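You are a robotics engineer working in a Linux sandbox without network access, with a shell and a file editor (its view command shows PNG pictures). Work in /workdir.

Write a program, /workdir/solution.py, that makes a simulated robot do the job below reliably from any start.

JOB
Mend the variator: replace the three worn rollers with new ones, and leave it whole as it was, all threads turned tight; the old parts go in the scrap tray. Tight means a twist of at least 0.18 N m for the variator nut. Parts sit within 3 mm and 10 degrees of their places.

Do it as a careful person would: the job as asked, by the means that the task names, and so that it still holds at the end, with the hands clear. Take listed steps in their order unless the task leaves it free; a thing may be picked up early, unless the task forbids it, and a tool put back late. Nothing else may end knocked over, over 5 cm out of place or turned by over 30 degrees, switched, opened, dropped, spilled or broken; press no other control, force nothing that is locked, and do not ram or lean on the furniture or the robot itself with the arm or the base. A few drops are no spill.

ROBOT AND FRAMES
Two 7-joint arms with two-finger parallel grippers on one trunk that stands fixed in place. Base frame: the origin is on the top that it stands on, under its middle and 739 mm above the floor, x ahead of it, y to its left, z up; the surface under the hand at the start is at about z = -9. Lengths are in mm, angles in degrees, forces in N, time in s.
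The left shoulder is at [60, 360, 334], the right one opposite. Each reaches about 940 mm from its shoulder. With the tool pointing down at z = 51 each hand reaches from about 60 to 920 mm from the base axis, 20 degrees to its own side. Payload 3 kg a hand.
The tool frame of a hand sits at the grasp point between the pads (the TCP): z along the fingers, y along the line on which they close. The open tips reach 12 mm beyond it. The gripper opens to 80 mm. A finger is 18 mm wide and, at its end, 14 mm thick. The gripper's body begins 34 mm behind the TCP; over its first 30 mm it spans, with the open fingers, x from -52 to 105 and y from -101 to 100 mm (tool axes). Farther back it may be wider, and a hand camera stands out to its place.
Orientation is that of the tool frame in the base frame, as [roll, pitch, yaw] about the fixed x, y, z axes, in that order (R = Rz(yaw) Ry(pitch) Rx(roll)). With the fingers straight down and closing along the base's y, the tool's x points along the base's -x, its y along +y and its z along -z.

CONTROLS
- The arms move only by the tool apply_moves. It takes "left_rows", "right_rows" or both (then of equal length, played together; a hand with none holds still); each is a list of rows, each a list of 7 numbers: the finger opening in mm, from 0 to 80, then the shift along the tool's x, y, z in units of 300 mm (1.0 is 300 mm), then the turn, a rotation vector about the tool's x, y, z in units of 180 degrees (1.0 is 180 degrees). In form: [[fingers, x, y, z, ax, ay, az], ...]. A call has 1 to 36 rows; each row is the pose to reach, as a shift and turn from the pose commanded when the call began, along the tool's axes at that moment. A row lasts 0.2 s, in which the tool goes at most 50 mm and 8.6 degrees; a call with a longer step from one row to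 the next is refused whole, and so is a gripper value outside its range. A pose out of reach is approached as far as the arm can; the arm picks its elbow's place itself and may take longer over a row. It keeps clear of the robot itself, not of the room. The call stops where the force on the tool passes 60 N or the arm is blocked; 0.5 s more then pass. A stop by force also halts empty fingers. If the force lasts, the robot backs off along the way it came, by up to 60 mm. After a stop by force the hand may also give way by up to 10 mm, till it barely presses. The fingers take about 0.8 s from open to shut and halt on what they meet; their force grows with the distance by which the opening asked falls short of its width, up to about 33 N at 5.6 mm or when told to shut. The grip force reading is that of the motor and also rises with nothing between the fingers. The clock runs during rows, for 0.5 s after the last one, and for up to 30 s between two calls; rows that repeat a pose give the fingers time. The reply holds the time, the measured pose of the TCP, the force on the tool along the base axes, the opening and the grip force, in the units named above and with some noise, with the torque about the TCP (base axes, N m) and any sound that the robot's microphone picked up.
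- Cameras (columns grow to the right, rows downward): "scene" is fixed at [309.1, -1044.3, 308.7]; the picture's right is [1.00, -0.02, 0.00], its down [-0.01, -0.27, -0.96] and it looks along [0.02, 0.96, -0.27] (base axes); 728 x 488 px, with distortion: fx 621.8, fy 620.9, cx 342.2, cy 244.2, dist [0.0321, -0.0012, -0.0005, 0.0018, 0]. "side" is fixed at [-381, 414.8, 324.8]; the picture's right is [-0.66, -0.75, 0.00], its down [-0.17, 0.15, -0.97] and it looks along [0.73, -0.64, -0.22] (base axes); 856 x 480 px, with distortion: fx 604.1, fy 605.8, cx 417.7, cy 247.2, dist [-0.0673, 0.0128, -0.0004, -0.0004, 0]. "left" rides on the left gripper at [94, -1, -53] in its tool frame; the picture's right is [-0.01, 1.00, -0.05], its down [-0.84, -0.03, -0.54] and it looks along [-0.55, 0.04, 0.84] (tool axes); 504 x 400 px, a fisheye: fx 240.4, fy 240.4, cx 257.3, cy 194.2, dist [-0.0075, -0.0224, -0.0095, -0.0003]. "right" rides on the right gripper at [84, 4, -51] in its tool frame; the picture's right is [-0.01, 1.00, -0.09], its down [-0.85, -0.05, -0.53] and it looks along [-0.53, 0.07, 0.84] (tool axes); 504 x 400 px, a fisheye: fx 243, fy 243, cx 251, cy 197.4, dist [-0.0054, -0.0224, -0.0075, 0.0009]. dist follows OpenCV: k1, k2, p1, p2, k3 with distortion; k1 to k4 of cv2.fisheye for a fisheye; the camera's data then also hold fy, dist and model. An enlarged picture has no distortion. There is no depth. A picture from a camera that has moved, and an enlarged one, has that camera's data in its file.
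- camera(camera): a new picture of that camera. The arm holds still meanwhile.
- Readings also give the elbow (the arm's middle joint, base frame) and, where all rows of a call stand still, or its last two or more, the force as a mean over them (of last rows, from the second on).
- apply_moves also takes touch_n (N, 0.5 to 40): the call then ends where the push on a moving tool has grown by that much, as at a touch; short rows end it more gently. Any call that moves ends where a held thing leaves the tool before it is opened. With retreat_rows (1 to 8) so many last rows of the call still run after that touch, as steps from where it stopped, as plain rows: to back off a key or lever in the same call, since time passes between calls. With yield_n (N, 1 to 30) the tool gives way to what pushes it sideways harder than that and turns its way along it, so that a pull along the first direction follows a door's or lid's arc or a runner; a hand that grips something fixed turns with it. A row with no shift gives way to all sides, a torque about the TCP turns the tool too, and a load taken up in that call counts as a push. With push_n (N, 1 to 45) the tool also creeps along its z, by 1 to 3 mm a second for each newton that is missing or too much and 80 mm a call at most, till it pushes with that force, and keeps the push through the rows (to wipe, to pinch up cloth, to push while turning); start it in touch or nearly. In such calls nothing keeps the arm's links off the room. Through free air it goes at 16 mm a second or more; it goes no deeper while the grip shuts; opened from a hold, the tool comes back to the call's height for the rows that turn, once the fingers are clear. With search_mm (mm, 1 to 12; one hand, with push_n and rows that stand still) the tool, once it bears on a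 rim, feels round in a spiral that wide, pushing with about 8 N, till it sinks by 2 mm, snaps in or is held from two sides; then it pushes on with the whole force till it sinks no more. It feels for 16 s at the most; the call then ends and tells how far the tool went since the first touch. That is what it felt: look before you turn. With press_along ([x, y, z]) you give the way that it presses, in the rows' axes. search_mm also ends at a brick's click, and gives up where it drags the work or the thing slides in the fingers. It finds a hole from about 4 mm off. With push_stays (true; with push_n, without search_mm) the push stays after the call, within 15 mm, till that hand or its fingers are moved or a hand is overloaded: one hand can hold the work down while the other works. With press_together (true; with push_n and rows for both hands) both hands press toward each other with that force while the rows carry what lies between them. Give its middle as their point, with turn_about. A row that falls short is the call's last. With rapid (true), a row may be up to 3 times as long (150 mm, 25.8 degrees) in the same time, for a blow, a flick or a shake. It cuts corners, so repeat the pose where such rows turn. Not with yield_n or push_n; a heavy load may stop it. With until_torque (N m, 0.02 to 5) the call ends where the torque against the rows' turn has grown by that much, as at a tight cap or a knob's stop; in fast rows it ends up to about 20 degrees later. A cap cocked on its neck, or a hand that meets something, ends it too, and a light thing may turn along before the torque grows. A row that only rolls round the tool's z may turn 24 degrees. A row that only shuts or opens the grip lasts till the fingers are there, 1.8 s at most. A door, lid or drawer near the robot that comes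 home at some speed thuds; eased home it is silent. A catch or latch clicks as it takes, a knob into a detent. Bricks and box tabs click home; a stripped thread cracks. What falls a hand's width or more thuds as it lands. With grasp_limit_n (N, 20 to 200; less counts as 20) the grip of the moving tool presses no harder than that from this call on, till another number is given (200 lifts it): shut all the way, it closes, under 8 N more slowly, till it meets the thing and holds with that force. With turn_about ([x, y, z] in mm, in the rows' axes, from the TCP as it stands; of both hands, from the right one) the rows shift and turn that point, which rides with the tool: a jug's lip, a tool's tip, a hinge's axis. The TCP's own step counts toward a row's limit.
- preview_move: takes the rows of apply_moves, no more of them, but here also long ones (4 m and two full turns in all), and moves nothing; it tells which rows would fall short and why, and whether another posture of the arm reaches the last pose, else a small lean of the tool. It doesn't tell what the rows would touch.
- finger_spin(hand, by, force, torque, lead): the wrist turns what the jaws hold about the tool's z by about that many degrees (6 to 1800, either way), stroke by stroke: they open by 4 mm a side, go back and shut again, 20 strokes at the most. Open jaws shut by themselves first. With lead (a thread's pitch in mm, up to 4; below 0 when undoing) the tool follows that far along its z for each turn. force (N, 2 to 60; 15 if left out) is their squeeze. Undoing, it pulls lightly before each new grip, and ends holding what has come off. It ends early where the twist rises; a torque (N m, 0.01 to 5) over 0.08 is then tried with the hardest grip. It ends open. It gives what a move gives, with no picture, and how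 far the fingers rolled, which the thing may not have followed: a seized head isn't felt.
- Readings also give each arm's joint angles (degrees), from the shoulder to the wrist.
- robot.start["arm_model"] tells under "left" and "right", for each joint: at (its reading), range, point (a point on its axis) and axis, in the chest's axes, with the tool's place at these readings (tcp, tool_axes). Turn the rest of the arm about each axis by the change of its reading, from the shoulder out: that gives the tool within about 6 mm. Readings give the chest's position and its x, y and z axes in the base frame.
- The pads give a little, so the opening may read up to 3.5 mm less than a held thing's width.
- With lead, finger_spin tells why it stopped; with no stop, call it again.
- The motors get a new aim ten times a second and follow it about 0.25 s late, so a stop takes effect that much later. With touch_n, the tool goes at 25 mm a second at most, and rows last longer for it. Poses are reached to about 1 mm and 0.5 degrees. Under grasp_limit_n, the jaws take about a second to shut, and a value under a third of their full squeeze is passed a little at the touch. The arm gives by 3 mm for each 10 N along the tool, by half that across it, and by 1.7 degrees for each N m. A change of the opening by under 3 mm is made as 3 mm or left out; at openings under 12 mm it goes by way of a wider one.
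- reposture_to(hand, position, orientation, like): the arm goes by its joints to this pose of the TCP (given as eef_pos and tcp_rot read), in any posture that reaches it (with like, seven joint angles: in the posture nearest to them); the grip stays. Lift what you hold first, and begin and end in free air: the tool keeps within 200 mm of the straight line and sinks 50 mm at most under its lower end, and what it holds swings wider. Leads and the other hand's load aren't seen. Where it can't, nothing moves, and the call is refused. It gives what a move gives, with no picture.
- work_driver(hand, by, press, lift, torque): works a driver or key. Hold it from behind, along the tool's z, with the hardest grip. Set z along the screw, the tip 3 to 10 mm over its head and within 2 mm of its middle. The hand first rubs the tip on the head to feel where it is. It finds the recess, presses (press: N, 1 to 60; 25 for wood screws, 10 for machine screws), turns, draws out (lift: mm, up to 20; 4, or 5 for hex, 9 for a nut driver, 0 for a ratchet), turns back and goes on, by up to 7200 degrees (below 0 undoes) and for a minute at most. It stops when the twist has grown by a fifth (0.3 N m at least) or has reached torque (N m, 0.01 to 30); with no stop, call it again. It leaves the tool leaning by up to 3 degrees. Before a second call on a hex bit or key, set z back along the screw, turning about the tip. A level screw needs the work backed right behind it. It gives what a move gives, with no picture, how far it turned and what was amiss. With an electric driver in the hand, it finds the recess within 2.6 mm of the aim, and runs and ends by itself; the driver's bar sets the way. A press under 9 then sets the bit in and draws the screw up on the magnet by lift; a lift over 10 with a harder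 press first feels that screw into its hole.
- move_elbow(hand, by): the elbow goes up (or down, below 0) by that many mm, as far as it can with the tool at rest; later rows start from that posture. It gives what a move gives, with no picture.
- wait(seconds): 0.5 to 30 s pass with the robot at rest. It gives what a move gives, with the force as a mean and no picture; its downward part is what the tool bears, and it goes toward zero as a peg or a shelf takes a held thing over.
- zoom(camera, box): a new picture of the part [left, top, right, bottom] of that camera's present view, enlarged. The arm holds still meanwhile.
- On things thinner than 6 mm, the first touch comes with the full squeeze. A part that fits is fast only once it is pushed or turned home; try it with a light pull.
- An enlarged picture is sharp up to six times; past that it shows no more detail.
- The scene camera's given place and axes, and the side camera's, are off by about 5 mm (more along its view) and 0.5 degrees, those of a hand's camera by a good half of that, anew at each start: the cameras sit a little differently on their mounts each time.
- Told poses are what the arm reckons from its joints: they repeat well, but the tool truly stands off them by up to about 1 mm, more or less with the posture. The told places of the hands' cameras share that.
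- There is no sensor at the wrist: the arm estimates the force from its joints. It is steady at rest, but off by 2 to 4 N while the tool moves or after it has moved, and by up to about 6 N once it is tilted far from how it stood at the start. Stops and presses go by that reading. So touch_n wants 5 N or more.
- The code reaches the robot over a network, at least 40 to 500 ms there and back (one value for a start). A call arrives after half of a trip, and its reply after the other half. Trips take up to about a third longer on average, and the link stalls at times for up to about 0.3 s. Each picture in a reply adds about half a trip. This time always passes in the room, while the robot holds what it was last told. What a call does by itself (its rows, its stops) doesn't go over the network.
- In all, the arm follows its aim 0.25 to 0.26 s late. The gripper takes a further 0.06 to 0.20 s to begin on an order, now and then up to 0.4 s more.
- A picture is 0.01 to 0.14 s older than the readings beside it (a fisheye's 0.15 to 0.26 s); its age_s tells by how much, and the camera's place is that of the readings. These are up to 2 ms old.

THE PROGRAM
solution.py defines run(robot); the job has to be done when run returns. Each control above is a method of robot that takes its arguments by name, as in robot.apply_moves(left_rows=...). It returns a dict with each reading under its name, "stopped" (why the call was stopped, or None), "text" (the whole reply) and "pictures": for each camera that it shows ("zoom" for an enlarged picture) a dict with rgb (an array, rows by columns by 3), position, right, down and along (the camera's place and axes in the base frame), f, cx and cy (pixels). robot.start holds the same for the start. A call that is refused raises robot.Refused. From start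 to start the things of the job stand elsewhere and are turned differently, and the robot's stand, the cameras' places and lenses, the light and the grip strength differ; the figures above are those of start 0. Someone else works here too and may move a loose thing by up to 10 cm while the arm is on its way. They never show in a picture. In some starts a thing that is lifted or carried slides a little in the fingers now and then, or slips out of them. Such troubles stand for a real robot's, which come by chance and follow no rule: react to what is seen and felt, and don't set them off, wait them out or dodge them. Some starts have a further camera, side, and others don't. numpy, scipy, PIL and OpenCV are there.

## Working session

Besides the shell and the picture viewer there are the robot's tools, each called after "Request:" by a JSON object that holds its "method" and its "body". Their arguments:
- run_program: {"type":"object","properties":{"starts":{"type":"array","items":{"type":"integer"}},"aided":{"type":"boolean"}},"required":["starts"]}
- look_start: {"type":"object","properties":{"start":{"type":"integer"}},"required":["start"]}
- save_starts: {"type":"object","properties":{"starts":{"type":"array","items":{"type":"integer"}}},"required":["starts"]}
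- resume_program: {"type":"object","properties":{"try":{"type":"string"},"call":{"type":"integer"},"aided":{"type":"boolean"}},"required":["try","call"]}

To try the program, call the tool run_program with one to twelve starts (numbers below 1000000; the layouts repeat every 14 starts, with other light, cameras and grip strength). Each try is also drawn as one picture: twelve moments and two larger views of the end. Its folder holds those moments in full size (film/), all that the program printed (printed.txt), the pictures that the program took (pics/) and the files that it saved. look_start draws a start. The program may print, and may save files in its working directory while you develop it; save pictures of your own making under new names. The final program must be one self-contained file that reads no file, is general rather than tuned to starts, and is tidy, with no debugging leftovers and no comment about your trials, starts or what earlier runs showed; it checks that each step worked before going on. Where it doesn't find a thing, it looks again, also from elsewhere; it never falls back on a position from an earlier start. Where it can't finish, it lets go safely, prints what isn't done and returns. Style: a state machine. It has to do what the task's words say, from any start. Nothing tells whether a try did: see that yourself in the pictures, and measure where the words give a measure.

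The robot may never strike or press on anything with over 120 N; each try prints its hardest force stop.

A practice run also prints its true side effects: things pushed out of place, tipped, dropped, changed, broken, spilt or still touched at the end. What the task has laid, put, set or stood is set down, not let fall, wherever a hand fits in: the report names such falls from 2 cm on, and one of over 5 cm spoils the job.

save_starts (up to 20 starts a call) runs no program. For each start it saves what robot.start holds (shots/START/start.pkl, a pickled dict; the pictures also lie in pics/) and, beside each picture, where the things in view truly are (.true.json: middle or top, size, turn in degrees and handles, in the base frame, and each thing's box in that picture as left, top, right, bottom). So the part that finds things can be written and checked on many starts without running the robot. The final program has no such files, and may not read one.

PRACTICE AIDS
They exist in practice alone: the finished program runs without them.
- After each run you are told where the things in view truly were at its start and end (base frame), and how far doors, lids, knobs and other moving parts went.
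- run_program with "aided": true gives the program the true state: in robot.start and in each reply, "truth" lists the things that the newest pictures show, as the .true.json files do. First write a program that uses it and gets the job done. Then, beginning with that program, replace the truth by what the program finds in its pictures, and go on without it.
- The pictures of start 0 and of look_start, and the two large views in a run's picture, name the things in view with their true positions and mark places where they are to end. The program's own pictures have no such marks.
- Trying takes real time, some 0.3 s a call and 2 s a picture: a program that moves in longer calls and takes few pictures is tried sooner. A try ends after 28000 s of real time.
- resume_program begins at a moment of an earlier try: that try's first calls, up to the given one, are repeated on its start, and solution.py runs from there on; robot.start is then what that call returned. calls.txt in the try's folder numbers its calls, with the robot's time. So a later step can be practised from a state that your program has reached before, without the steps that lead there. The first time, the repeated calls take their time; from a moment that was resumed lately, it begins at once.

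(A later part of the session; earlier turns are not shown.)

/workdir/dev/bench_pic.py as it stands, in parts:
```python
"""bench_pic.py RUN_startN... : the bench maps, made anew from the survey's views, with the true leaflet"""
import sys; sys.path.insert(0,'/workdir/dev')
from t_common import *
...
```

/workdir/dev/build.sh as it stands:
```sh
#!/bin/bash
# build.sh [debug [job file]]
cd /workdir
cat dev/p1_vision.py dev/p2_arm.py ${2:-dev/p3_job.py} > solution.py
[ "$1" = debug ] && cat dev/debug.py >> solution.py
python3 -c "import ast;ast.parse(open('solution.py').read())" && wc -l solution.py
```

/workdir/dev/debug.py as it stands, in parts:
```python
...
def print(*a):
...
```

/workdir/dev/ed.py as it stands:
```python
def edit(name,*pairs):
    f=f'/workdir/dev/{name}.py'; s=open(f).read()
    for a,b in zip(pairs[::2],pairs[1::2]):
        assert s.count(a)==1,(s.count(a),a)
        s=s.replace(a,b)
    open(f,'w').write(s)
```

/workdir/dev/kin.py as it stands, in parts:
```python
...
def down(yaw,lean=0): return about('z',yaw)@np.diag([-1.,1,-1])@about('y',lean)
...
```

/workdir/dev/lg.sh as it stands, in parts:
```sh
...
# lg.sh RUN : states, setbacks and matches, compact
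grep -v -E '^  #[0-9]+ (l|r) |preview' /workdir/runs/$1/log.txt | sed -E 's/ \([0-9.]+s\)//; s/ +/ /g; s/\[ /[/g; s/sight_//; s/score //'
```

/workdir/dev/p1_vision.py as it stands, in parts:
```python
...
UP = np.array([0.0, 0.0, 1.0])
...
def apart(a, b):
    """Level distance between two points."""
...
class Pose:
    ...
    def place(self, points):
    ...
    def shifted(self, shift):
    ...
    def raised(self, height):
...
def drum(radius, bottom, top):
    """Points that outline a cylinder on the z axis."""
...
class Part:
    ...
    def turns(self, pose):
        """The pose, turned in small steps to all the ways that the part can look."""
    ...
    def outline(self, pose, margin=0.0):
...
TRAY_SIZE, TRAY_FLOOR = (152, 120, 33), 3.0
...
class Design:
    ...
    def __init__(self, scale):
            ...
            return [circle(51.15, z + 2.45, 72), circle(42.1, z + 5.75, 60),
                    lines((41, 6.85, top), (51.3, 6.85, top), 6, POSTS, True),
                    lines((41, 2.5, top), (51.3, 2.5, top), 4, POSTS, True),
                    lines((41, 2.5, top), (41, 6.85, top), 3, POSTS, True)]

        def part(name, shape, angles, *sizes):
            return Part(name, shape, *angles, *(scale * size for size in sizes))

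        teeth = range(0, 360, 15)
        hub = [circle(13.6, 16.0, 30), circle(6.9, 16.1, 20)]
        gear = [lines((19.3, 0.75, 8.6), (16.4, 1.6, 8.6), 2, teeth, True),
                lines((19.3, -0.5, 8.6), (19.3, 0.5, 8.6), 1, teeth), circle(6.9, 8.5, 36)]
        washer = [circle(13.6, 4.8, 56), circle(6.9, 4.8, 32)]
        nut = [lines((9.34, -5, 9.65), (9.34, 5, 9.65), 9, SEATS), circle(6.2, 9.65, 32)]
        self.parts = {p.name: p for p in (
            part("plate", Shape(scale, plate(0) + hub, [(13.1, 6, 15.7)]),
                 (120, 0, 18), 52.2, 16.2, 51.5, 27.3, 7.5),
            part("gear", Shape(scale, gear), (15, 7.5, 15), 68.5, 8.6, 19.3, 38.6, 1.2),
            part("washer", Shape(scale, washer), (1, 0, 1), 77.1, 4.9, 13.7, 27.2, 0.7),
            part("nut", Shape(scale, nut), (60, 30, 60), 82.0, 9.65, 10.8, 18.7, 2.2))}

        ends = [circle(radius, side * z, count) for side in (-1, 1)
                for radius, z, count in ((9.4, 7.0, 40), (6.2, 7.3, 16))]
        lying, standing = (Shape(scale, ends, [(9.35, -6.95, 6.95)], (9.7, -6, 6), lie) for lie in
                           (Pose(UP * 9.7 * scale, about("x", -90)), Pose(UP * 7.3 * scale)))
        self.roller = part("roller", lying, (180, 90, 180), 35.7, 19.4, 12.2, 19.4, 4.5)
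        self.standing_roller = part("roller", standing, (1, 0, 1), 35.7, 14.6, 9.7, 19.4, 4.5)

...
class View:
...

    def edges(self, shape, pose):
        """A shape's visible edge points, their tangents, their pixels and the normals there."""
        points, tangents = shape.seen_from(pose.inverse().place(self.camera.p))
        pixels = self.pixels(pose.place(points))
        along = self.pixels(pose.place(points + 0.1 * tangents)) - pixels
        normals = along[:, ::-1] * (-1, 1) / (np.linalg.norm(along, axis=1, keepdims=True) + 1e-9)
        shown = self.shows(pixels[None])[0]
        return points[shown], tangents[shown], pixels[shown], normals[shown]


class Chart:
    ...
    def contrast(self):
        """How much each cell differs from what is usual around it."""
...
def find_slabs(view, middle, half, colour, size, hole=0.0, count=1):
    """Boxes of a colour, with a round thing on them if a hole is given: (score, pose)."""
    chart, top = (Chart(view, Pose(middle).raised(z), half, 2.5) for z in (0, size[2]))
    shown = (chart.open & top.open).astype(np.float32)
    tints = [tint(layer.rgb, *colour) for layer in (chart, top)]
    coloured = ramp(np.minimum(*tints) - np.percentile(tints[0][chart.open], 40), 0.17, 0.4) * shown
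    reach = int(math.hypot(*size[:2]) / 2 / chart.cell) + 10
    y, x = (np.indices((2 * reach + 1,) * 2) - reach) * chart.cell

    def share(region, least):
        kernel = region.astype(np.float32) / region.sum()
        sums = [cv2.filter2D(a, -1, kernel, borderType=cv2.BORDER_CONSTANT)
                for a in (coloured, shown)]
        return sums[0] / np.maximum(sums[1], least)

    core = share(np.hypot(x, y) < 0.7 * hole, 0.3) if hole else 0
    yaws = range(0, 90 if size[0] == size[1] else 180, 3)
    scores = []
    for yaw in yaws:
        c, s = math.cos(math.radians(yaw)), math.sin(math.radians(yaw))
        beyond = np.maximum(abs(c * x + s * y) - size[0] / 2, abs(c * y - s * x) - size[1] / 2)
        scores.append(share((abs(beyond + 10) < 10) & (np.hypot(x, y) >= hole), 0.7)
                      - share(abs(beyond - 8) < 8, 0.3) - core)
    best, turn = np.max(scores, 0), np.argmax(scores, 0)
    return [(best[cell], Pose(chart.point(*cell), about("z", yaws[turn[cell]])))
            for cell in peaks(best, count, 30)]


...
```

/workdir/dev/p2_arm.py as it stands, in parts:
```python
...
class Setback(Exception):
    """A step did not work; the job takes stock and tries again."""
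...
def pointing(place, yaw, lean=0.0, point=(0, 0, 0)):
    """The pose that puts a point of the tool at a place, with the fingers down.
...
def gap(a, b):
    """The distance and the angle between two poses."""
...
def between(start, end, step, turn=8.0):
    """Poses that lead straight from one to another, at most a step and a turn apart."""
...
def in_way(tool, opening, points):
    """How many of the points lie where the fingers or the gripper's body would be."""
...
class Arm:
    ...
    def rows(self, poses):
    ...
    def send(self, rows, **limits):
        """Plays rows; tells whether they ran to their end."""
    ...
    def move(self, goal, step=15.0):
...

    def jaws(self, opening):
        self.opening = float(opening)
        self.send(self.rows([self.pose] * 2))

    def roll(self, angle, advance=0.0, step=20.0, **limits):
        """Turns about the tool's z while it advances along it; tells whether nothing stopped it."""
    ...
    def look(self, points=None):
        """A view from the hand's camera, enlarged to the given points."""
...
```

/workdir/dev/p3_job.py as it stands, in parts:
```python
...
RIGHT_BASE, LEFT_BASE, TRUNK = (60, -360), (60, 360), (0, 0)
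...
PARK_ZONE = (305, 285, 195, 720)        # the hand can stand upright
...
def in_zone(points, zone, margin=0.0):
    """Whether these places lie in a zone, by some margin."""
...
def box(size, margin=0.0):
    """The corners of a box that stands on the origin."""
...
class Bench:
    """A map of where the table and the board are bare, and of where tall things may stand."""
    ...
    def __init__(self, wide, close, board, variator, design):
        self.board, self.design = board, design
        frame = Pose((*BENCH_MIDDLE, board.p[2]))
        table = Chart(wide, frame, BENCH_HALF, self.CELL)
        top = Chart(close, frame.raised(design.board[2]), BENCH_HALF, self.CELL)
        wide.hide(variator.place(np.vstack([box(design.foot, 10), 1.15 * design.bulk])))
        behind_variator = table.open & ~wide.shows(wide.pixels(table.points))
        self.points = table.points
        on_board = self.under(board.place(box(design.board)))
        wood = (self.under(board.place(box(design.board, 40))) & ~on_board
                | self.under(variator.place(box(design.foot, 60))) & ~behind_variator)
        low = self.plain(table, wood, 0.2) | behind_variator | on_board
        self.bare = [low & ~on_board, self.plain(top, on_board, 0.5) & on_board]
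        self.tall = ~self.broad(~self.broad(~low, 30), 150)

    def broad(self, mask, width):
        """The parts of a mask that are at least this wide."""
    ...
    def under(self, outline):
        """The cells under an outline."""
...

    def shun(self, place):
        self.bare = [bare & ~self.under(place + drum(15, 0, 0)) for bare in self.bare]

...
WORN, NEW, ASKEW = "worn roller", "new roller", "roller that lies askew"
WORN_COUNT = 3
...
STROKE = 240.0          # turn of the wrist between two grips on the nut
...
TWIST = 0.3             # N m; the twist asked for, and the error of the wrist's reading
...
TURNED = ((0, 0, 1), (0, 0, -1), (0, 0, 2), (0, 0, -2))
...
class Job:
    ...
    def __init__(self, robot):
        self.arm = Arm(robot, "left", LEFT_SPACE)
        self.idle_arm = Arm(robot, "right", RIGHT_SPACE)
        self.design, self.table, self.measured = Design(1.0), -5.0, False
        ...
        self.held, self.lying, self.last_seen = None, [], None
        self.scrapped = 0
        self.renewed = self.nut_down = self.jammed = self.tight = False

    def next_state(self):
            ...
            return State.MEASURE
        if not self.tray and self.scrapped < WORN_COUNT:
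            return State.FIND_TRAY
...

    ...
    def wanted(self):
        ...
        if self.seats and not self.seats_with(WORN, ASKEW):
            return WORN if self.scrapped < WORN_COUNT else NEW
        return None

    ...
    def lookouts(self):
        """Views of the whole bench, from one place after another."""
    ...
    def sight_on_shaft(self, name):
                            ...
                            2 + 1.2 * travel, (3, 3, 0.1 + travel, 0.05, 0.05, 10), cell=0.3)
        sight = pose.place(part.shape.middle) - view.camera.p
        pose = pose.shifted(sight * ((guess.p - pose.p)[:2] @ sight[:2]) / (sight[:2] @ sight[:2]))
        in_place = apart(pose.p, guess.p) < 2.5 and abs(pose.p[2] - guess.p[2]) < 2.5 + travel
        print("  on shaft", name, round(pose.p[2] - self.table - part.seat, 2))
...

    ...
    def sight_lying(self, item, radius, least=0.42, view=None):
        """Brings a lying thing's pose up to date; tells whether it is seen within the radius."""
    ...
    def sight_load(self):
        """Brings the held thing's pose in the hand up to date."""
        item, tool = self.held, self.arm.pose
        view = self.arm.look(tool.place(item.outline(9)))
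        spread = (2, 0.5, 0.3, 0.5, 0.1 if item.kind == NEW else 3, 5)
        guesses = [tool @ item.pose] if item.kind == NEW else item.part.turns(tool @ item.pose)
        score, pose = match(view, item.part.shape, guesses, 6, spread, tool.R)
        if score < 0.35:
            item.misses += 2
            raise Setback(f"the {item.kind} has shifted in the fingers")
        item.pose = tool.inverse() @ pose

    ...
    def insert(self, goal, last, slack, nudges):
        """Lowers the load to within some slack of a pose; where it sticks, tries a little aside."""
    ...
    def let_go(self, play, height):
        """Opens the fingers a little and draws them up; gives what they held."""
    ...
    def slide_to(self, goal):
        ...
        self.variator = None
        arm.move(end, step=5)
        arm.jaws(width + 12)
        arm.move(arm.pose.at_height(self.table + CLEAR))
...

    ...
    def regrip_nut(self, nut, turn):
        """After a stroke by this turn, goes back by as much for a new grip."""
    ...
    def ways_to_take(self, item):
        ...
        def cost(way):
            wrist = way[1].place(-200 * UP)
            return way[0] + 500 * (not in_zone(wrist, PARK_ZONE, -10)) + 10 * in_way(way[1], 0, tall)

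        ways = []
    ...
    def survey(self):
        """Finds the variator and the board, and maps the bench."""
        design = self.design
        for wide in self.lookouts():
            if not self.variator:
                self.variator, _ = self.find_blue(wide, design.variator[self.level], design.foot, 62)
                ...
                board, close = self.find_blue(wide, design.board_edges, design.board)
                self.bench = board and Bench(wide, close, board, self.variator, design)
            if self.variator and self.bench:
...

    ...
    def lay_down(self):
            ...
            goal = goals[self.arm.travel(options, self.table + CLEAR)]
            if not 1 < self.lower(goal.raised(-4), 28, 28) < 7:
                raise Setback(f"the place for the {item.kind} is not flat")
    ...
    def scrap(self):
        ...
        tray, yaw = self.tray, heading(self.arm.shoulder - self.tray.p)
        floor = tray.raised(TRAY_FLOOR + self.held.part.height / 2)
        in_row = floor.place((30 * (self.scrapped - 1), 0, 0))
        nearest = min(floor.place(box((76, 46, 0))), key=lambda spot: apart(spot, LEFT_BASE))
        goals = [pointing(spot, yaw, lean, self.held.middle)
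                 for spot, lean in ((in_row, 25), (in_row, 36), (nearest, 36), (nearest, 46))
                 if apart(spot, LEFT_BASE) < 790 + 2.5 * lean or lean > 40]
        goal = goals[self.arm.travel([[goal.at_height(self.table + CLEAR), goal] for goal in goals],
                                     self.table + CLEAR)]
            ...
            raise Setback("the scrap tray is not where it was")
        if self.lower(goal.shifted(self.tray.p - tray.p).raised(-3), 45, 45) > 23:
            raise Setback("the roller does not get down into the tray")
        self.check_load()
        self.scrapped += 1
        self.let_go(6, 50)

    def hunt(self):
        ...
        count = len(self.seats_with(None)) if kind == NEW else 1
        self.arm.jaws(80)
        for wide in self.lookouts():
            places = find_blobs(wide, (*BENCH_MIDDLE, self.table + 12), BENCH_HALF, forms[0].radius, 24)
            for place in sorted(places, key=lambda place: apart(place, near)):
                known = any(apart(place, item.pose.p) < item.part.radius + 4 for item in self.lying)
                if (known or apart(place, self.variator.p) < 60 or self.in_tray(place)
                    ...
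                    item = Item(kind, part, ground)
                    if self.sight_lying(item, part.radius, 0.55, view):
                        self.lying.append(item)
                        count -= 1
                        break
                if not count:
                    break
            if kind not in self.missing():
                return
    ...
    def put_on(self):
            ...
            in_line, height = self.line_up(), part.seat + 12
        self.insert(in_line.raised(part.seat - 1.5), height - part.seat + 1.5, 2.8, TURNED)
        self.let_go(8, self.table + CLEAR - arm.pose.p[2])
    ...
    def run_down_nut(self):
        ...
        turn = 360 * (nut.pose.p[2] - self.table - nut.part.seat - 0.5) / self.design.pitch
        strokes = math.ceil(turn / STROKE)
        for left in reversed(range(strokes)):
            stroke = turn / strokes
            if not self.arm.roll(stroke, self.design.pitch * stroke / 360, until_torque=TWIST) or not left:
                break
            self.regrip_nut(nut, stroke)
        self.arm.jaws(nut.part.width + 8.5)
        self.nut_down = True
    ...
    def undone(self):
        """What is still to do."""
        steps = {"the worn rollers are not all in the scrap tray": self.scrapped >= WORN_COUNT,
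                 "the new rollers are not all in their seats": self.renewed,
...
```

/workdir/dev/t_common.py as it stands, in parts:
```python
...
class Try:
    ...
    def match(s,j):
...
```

```bash
cd /workdir && cat > /tmp/e.py <<'E'
import sys; sys.path.insert(0,'/workdir/dev')
from ed import edit
edit('p1_vision',
'teeth = range(0, 360, 15)','teeth = range(5, 365, 15)',
'(15, 7.5, 15), 68.5, 8.6, 19.3, 38.6, 1.2)','(15, 12.5, 15), 68.5, 8.6, 19.3, 38.6, 0.9)',
'82.0, 9.65, 10.8, 18.7, 2.2)','82.0, 9.65, 10.8, 18.7, 1.5)',
'52.2, 16.2, 51.5, 27.3, 7.5)','52.2, 16.2, 51.5, 27.3, 6.7)',
'- share(abs(beyond - 8) < 8, 0.3) - core)','- share(abs(beyond - 8) < 8, 0.3) - 0.35 * core)',
'''    def edges(self, shape, pose):''','''    def along_sight(self, shape, pose, guess, plumb):
        """The pose moved along the line of sight, till it is plumb or level with a guess."""
        sight = pose.place(shape.middle) - self.camera.p
        normal = sight * (1, 1, 0) if plumb else UP
        miss = guess.place(shape.middle) - pose.place(shape.middle)
        return pose.shifted(sight * (miss @ normal) / (sight @ normal))

    def edges(self, shape, pose):''')
edit('p2_arm',
'''    def jaws(self, opening):''','''    def drag(self, goal):
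        """Moves to a pose against friction, and then takes back what the arm has given."""
        given = np.zeros(3)
        for _ in range(3):
            if gap(self.pose, goal)[0] > 4 > np.linalg.norm(given) / 4:
                ran = self.send(self.rows(between(self.pose, goal, 6)))
                given = ran * (given + goal.p - self.pose.p)
        self.send(self.rows(between(self.pose, self.pose.shifted(-given), 6)))

    def jaws(self, opening):''')
edit('p3_job',
'''        self.tall = ~self.broad(~self.broad(~low, 30), 150)
''','''        near_board = self.under(board.place(box(design.board, 12)))
        marks = (table.contrast() > 0.11) & table.open & ~behind_variator & ~near_board
        self.tall = self.broad(~self.broad(~self.broad(~low, 30) & ~self.broad(marks, 6), 150), 40)
''',
'''    def shun(self, place):''','''    def is_tall(self, place):
        return self.tall[self.under(place + drum(3, 0, 0))].any()

    def shun(self, place):''',
'''        sight = pose.place(part.shape.middle) - view.camera.p
        pose = pose.shifted(sight * ((guess.p - pose.p)[:2] @ sight[:2]) / (sight[:2] @ sight[:2]))
''','''        pose = view.along_sight(part.shape, pose, guess, plumb=True)
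''',
'''        """Brings the held thing's pose in the hand up to date."""
        item, tool = self.held, self.arm.pose
        view = self.arm.look(tool.place(item.outline(9)))
        spread = (2, 0.5, 0.3, 0.5, 0.1 if item.kind == NEW else 3, 5)
        guesses = [tool @ item.pose] if item.kind == NEW else item.part.turns(tool @ item.pose)
        score, pose = match(view, item.part.shape, guesses, 6, spread, tool.R)
        if score < 0.35:
            item.misses += 2
            raise Setback(f"the {item.kind} has shifted in the fingers")
''','''        """Brings the held thing's pose in the hand up to date; it may have slid down."""
        item, tool, shape = self.held, self.arm.pose, self.held.part.shape
        guess, view = tool @ item.pose, self.arm.look(tool.place(item.outline(9)))
        spread = (3, 0.5, 4, 0.5, 0.1 if item.kind == NEW else 3, 5)
        guesses = [turned.raised(-slid) for slid in (0, 3, 6)
                   for turned in ([guess] if item.kind == NEW else item.part.turns(guess))]
        score, pose = match(view, shape, guesses, 6, spread, tool.R)
        if score < 0.35:
            item.misses += 2
            raise Setback(f"the {item.kind} has shifted in the fingers")
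        if item.kind != "plate":
            slid = guess.p[2] - view.along_sight(shape, pose, guess, plumb=True).p[2]
            print("  slid", round(slid, 1))
            pose = view.along_sight(shape, pose, guess, plumb=slid > 1)
''',
'''        arm.move(end, step=5)
''','''        arm.drag(end)
''',
'''            return way[0] + 500 * (not in_zone(wrist, PARK_ZONE, -10)) + 10 * in_way(way[1], 0, tall)
''','''            cramped = 500 * (not in_zone(wrist, PARK_ZONE, -10)) + 10 * in_way(way[1], 0, tall)
            return way[2] == part.width, way[0] + cramped
''',
'''        design = self.design
        for wide in self.lookouts():
''','''        design, overview = self.design, None
        for wide in self.lookouts():
            overview = overview or wide
''',
'Bench(wide, close, board, self.variator, design)','Bench(overview, close, board, self.variator, design)',
'28, 28) < 7:','28, 28) < 13:',
'''        floor = tray.raised(TRAY_FLOOR + self.held.part.height / 2)
        in_row = floor.place((30 * (self.scrapped - 1), 0, 0))
        nearest = min(floor.place(box((76, 46, 0))), key=lambda spot: apart(spot, LEFT_BASE))
        goals = [pointing(spot, yaw, lean, self.held.middle)
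                 for spot, lean in ((in_row, 25), (in_row, 36), (nearest, 36), (nearest, 46))
                 if apart(spot, LEFT_BASE) < 790 + 2.5 * lean or lean > 40]
''','''        spots = tray.place([(x, y, TRAY_FLOOR + self.held.part.height / 2)
                            for y in (0, -22, 22) for x in (0, -40, 40, -20, 20)])
        spots = sorted(spots, key=lambda spot: max(apart(spot, LEFT_BASE), 845))
        free = next(spot for spot in spots
                    if all(apart(spot - tray.p, used) > 30 for used in self.scrapped[-2:]))
        goals = [pointing(spot, yaw, lean, self.held.middle)
                 for spot, lean in ((free, 25), (free, 36), (spots[0], 36), (spots[0], 46))
                 if apart(spot, LEFT_BASE) < 770 + 3.3 * lean or lean > 40]
''',
'45, 45) > 23:','45, 45) > 26:',
'''        self.scrapped += 1
        self.let_go(6, 50)
''','''        self.scrapped.append(self.arm.pose.place(self.held.middle) - self.tray.p)
        self.let_go(6, 50)
''',
'''        self.scrapped = 0
''','''        self.scrapped = []          # where the worn rollers lie, from the middle of the tray
''',
'not self.tray and self.scrapped < WORN_COUNT','not self.tray and len(self.scrapped) < WORN_COUNT',
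'WORN if self.scrapped < WORN_COUNT','WORN if len(self.scrapped) < WORN_COUNT',
'self.scrapped >= WORN_COUNT','len(self.scrapped) >= WORN_COUNT',
'''        self.arm.jaws(80)
        for wide in self.lookouts():
            places =''','''        self.arm.jaws(80)
        glimpsed = []
        for wide in self.lookouts():
            earlier = list(glimpsed)
            places =''',
'''                    if self.sight_lying(item, part.radius, 0.55, view):
                        self.lying.append(item)
                        count -= 1
                        break
''','''                    if self.sight_lying(item, part.radius, 0.55, view):
                        glimpsed.append(item.pose.p)
                        if not self.bench.is_tall(place) or any(apart(item.pose.p, p) < 5 for p in earlier):
                            self.lying.append(item)
                            count -= 1
                        break
''',
'''height - part.seat + 1.5, 2.8, TURNED)''','''height - part.seat + 1.5, 2.8 if item.kind == "plate" else 9, TURNED)''',
'''        strokes = math.ceil(turn / STROKE)
        for left in reversed(range(strokes)):
            stroke = turn / strokes
            if not self.arm.roll(stroke, self.design.pitch * stroke / 360, until_torque=TWIST) or not left:
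                break
            self.regrip_nut(nut, stroke)
''','''        while turn > 20:
            stroke, turn = min(turn, STROKE), turn - STROKE
            if not self.arm.roll(stroke, self.design.pitch * stroke / 360, until_torque=TWIST):
                break
            if turn > 20:
                self.regrip_nut(nut, STROKE)
''')
E
python3 /tmp/e.py && dev/build.sh debug && python3 dev/bench_pic.py 023_start4 023_start2 023_start3 023_start0 023_start5 023_start6 023_start11 023_start12; for s in 2 5 11 12 6; do awk '/^[A-Z_]+$/{st=$1} st=="TIGHTEN"' runs/023_start$s/log.txt | sed -E 's/.*apply[0-9]+ .* w([0-9.]+) F\[ *\S+ +\S+ +([-0-9.]+) *\] Mz([-0-9.]+).*/\1\/\3/; /score|repos|preview/d; s/0\.([0-9]+)$/.\1/' | awk -F/ '{if(NF==2&&$1==w)printf "%s ",$2; else printf "%s ",$0; w=$1}'; echo; echo; done
```

```text
1755 solution.py
  none plate
TIGHTEN 26.2/-.09 .03   on shaft nut .83 26.2/.04 -.01 .04 .01 -.02 17.2/-.05 -.03 -.02 -.01 -.02 -.04 -.04 -.06 -.06 .0 .15 .08 .07 .1 .11 .02 .12 .05 .09 .08 .04 -.02 .01 -.02 .07 .05 .13 .18 .16 .11 .1 .06 .02 -.04 .0 .0 -.03 .02 -.02 .0 .03 .02 -.07 -.1 -.13 -.18 -.13 -.16 26.2/-.24 -.14   on shaft nut .38 TIGHTEN: the nut is not tight yet TIGHTEN 26.2/-.14 -.05   on shaft nut -.51 26.2/-.06 .02 -.05 -.03 .0 17.2/-.02 -.02 .04 .05 .03 .0 -.01 .1 .03 .17 17.5/.27 18.2/.27 19.0/.22 .24 25.9/-.09 -.01   on shaft nut -.08 

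TIGHTEN 27.4/-.02 .03   on shaft nut .47 27.4/.06 .01 -.02 .06 -.09 18.2/-.07 -.08 -.08 -.05 -.06 .02 -.03 -.1 -.04 -.09 -.05 .0 .06 -.03 .09 -.11 .13 -.06 .1 .15 .28 .52 .53 .34 27.4/-.08 -.07   on shaft nut .4 27.4/-.06 -.07 -.07 -.07 .04 Done: the variator is mended. 

TIGHTEN 26.3/.2 .15   on shaft nut .63 26.3/.15 .21 .24 .24 .21 17.2/.22 .21 .21 .2 .19 .17 .16 17.3/.07 .04 -.04 -.03 .07 .16 .2 .24 .13 .14 .05 .09 .11 .06 .1 .08 .18 .07 .0 .08 .15 .22 17.4/.38 .44 18.2/.49 18.9/.39 .29 26.9/.07 .06   on shaft nut .06 

TIGHTEN 26.5/.33 .18   on shaft nut .31 26.5/.19 .09 .17 .08 .03 16.8/.01 -.01 -.01 .0 .1 .14 .19 .1 .13 .2 .14 .08 .13 .02 .27 .42 .27 .4 .41 .54 17.6/.67 .5 26.5/.15 .05   on shaft nut .09 26.5/.06 .11 .11 .11 .13 Done: the variator is mended. 

TIGHTEN 26.7/-.07 -.08   on shaft nut .63 26.7/-.07 .04 -.07 -.08 -.09 17.7/-.09 -.11 -.1 -.08 -.1 -.05 -.04 .02 .01 -.03 -.1 -.02 -.07 -.24 -.04 .02 .02 .03 .03 -.13 -.16 -.03 .07 -.03 -.17 -.09 -.09 .03 -.03 .02 .09 .26 .38 18.0/.49 18.3/.47 .24 27.3/-.06 -.12   on shaft nut -.12 
```

View /tmp/m.jpg

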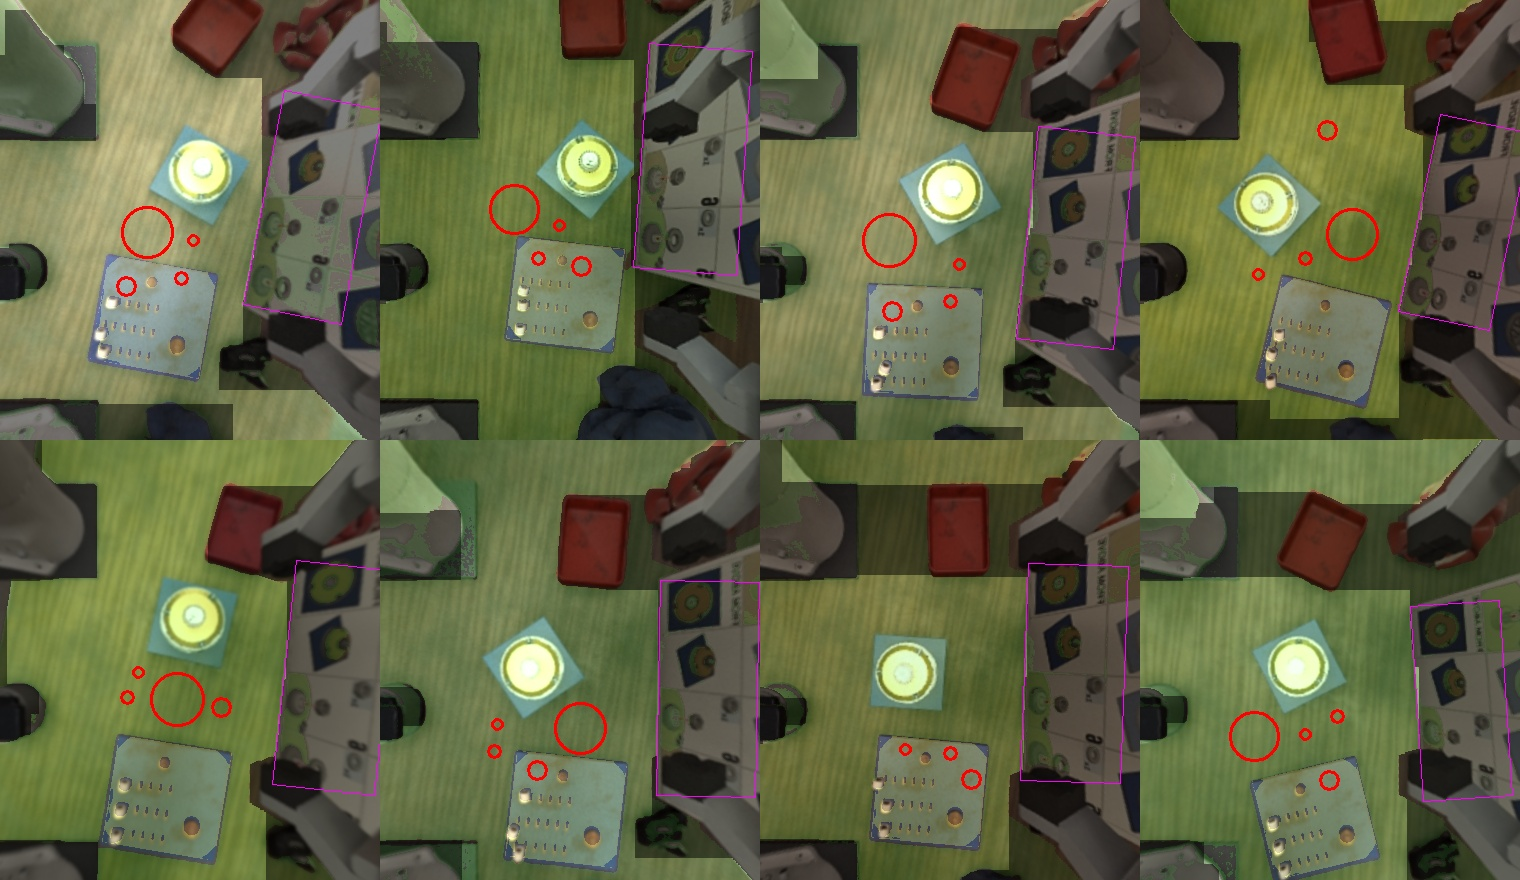

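```bash
cd /workdir && wc -l dev/*.py solution.py
```

```text
    37 dev/base.py
    23 dev/bench_pic.py
   110 dev/debug.py
     6 dev/ed.py
   101 dev/geo_fit.py
     9 dev/held.py
    15 dev/kin.py
    13 dev/mont.py
    14 dev/moves.py
   541 dev/p1_vision.py
   208 dev/p2_arm.py
   896 dev/p3_job.py
     7 dev/resume.py
    11 dev/show.py
    14 dev/slides.py
    34 dev/t_bench.py
    38 dev/t_common.py
    14 dev/t_seat.py
    17 dev/vis0.py
    25 dev/x_reach.py
    60 dev/x_survey.py
  1755 solution.py
  3948 total
```

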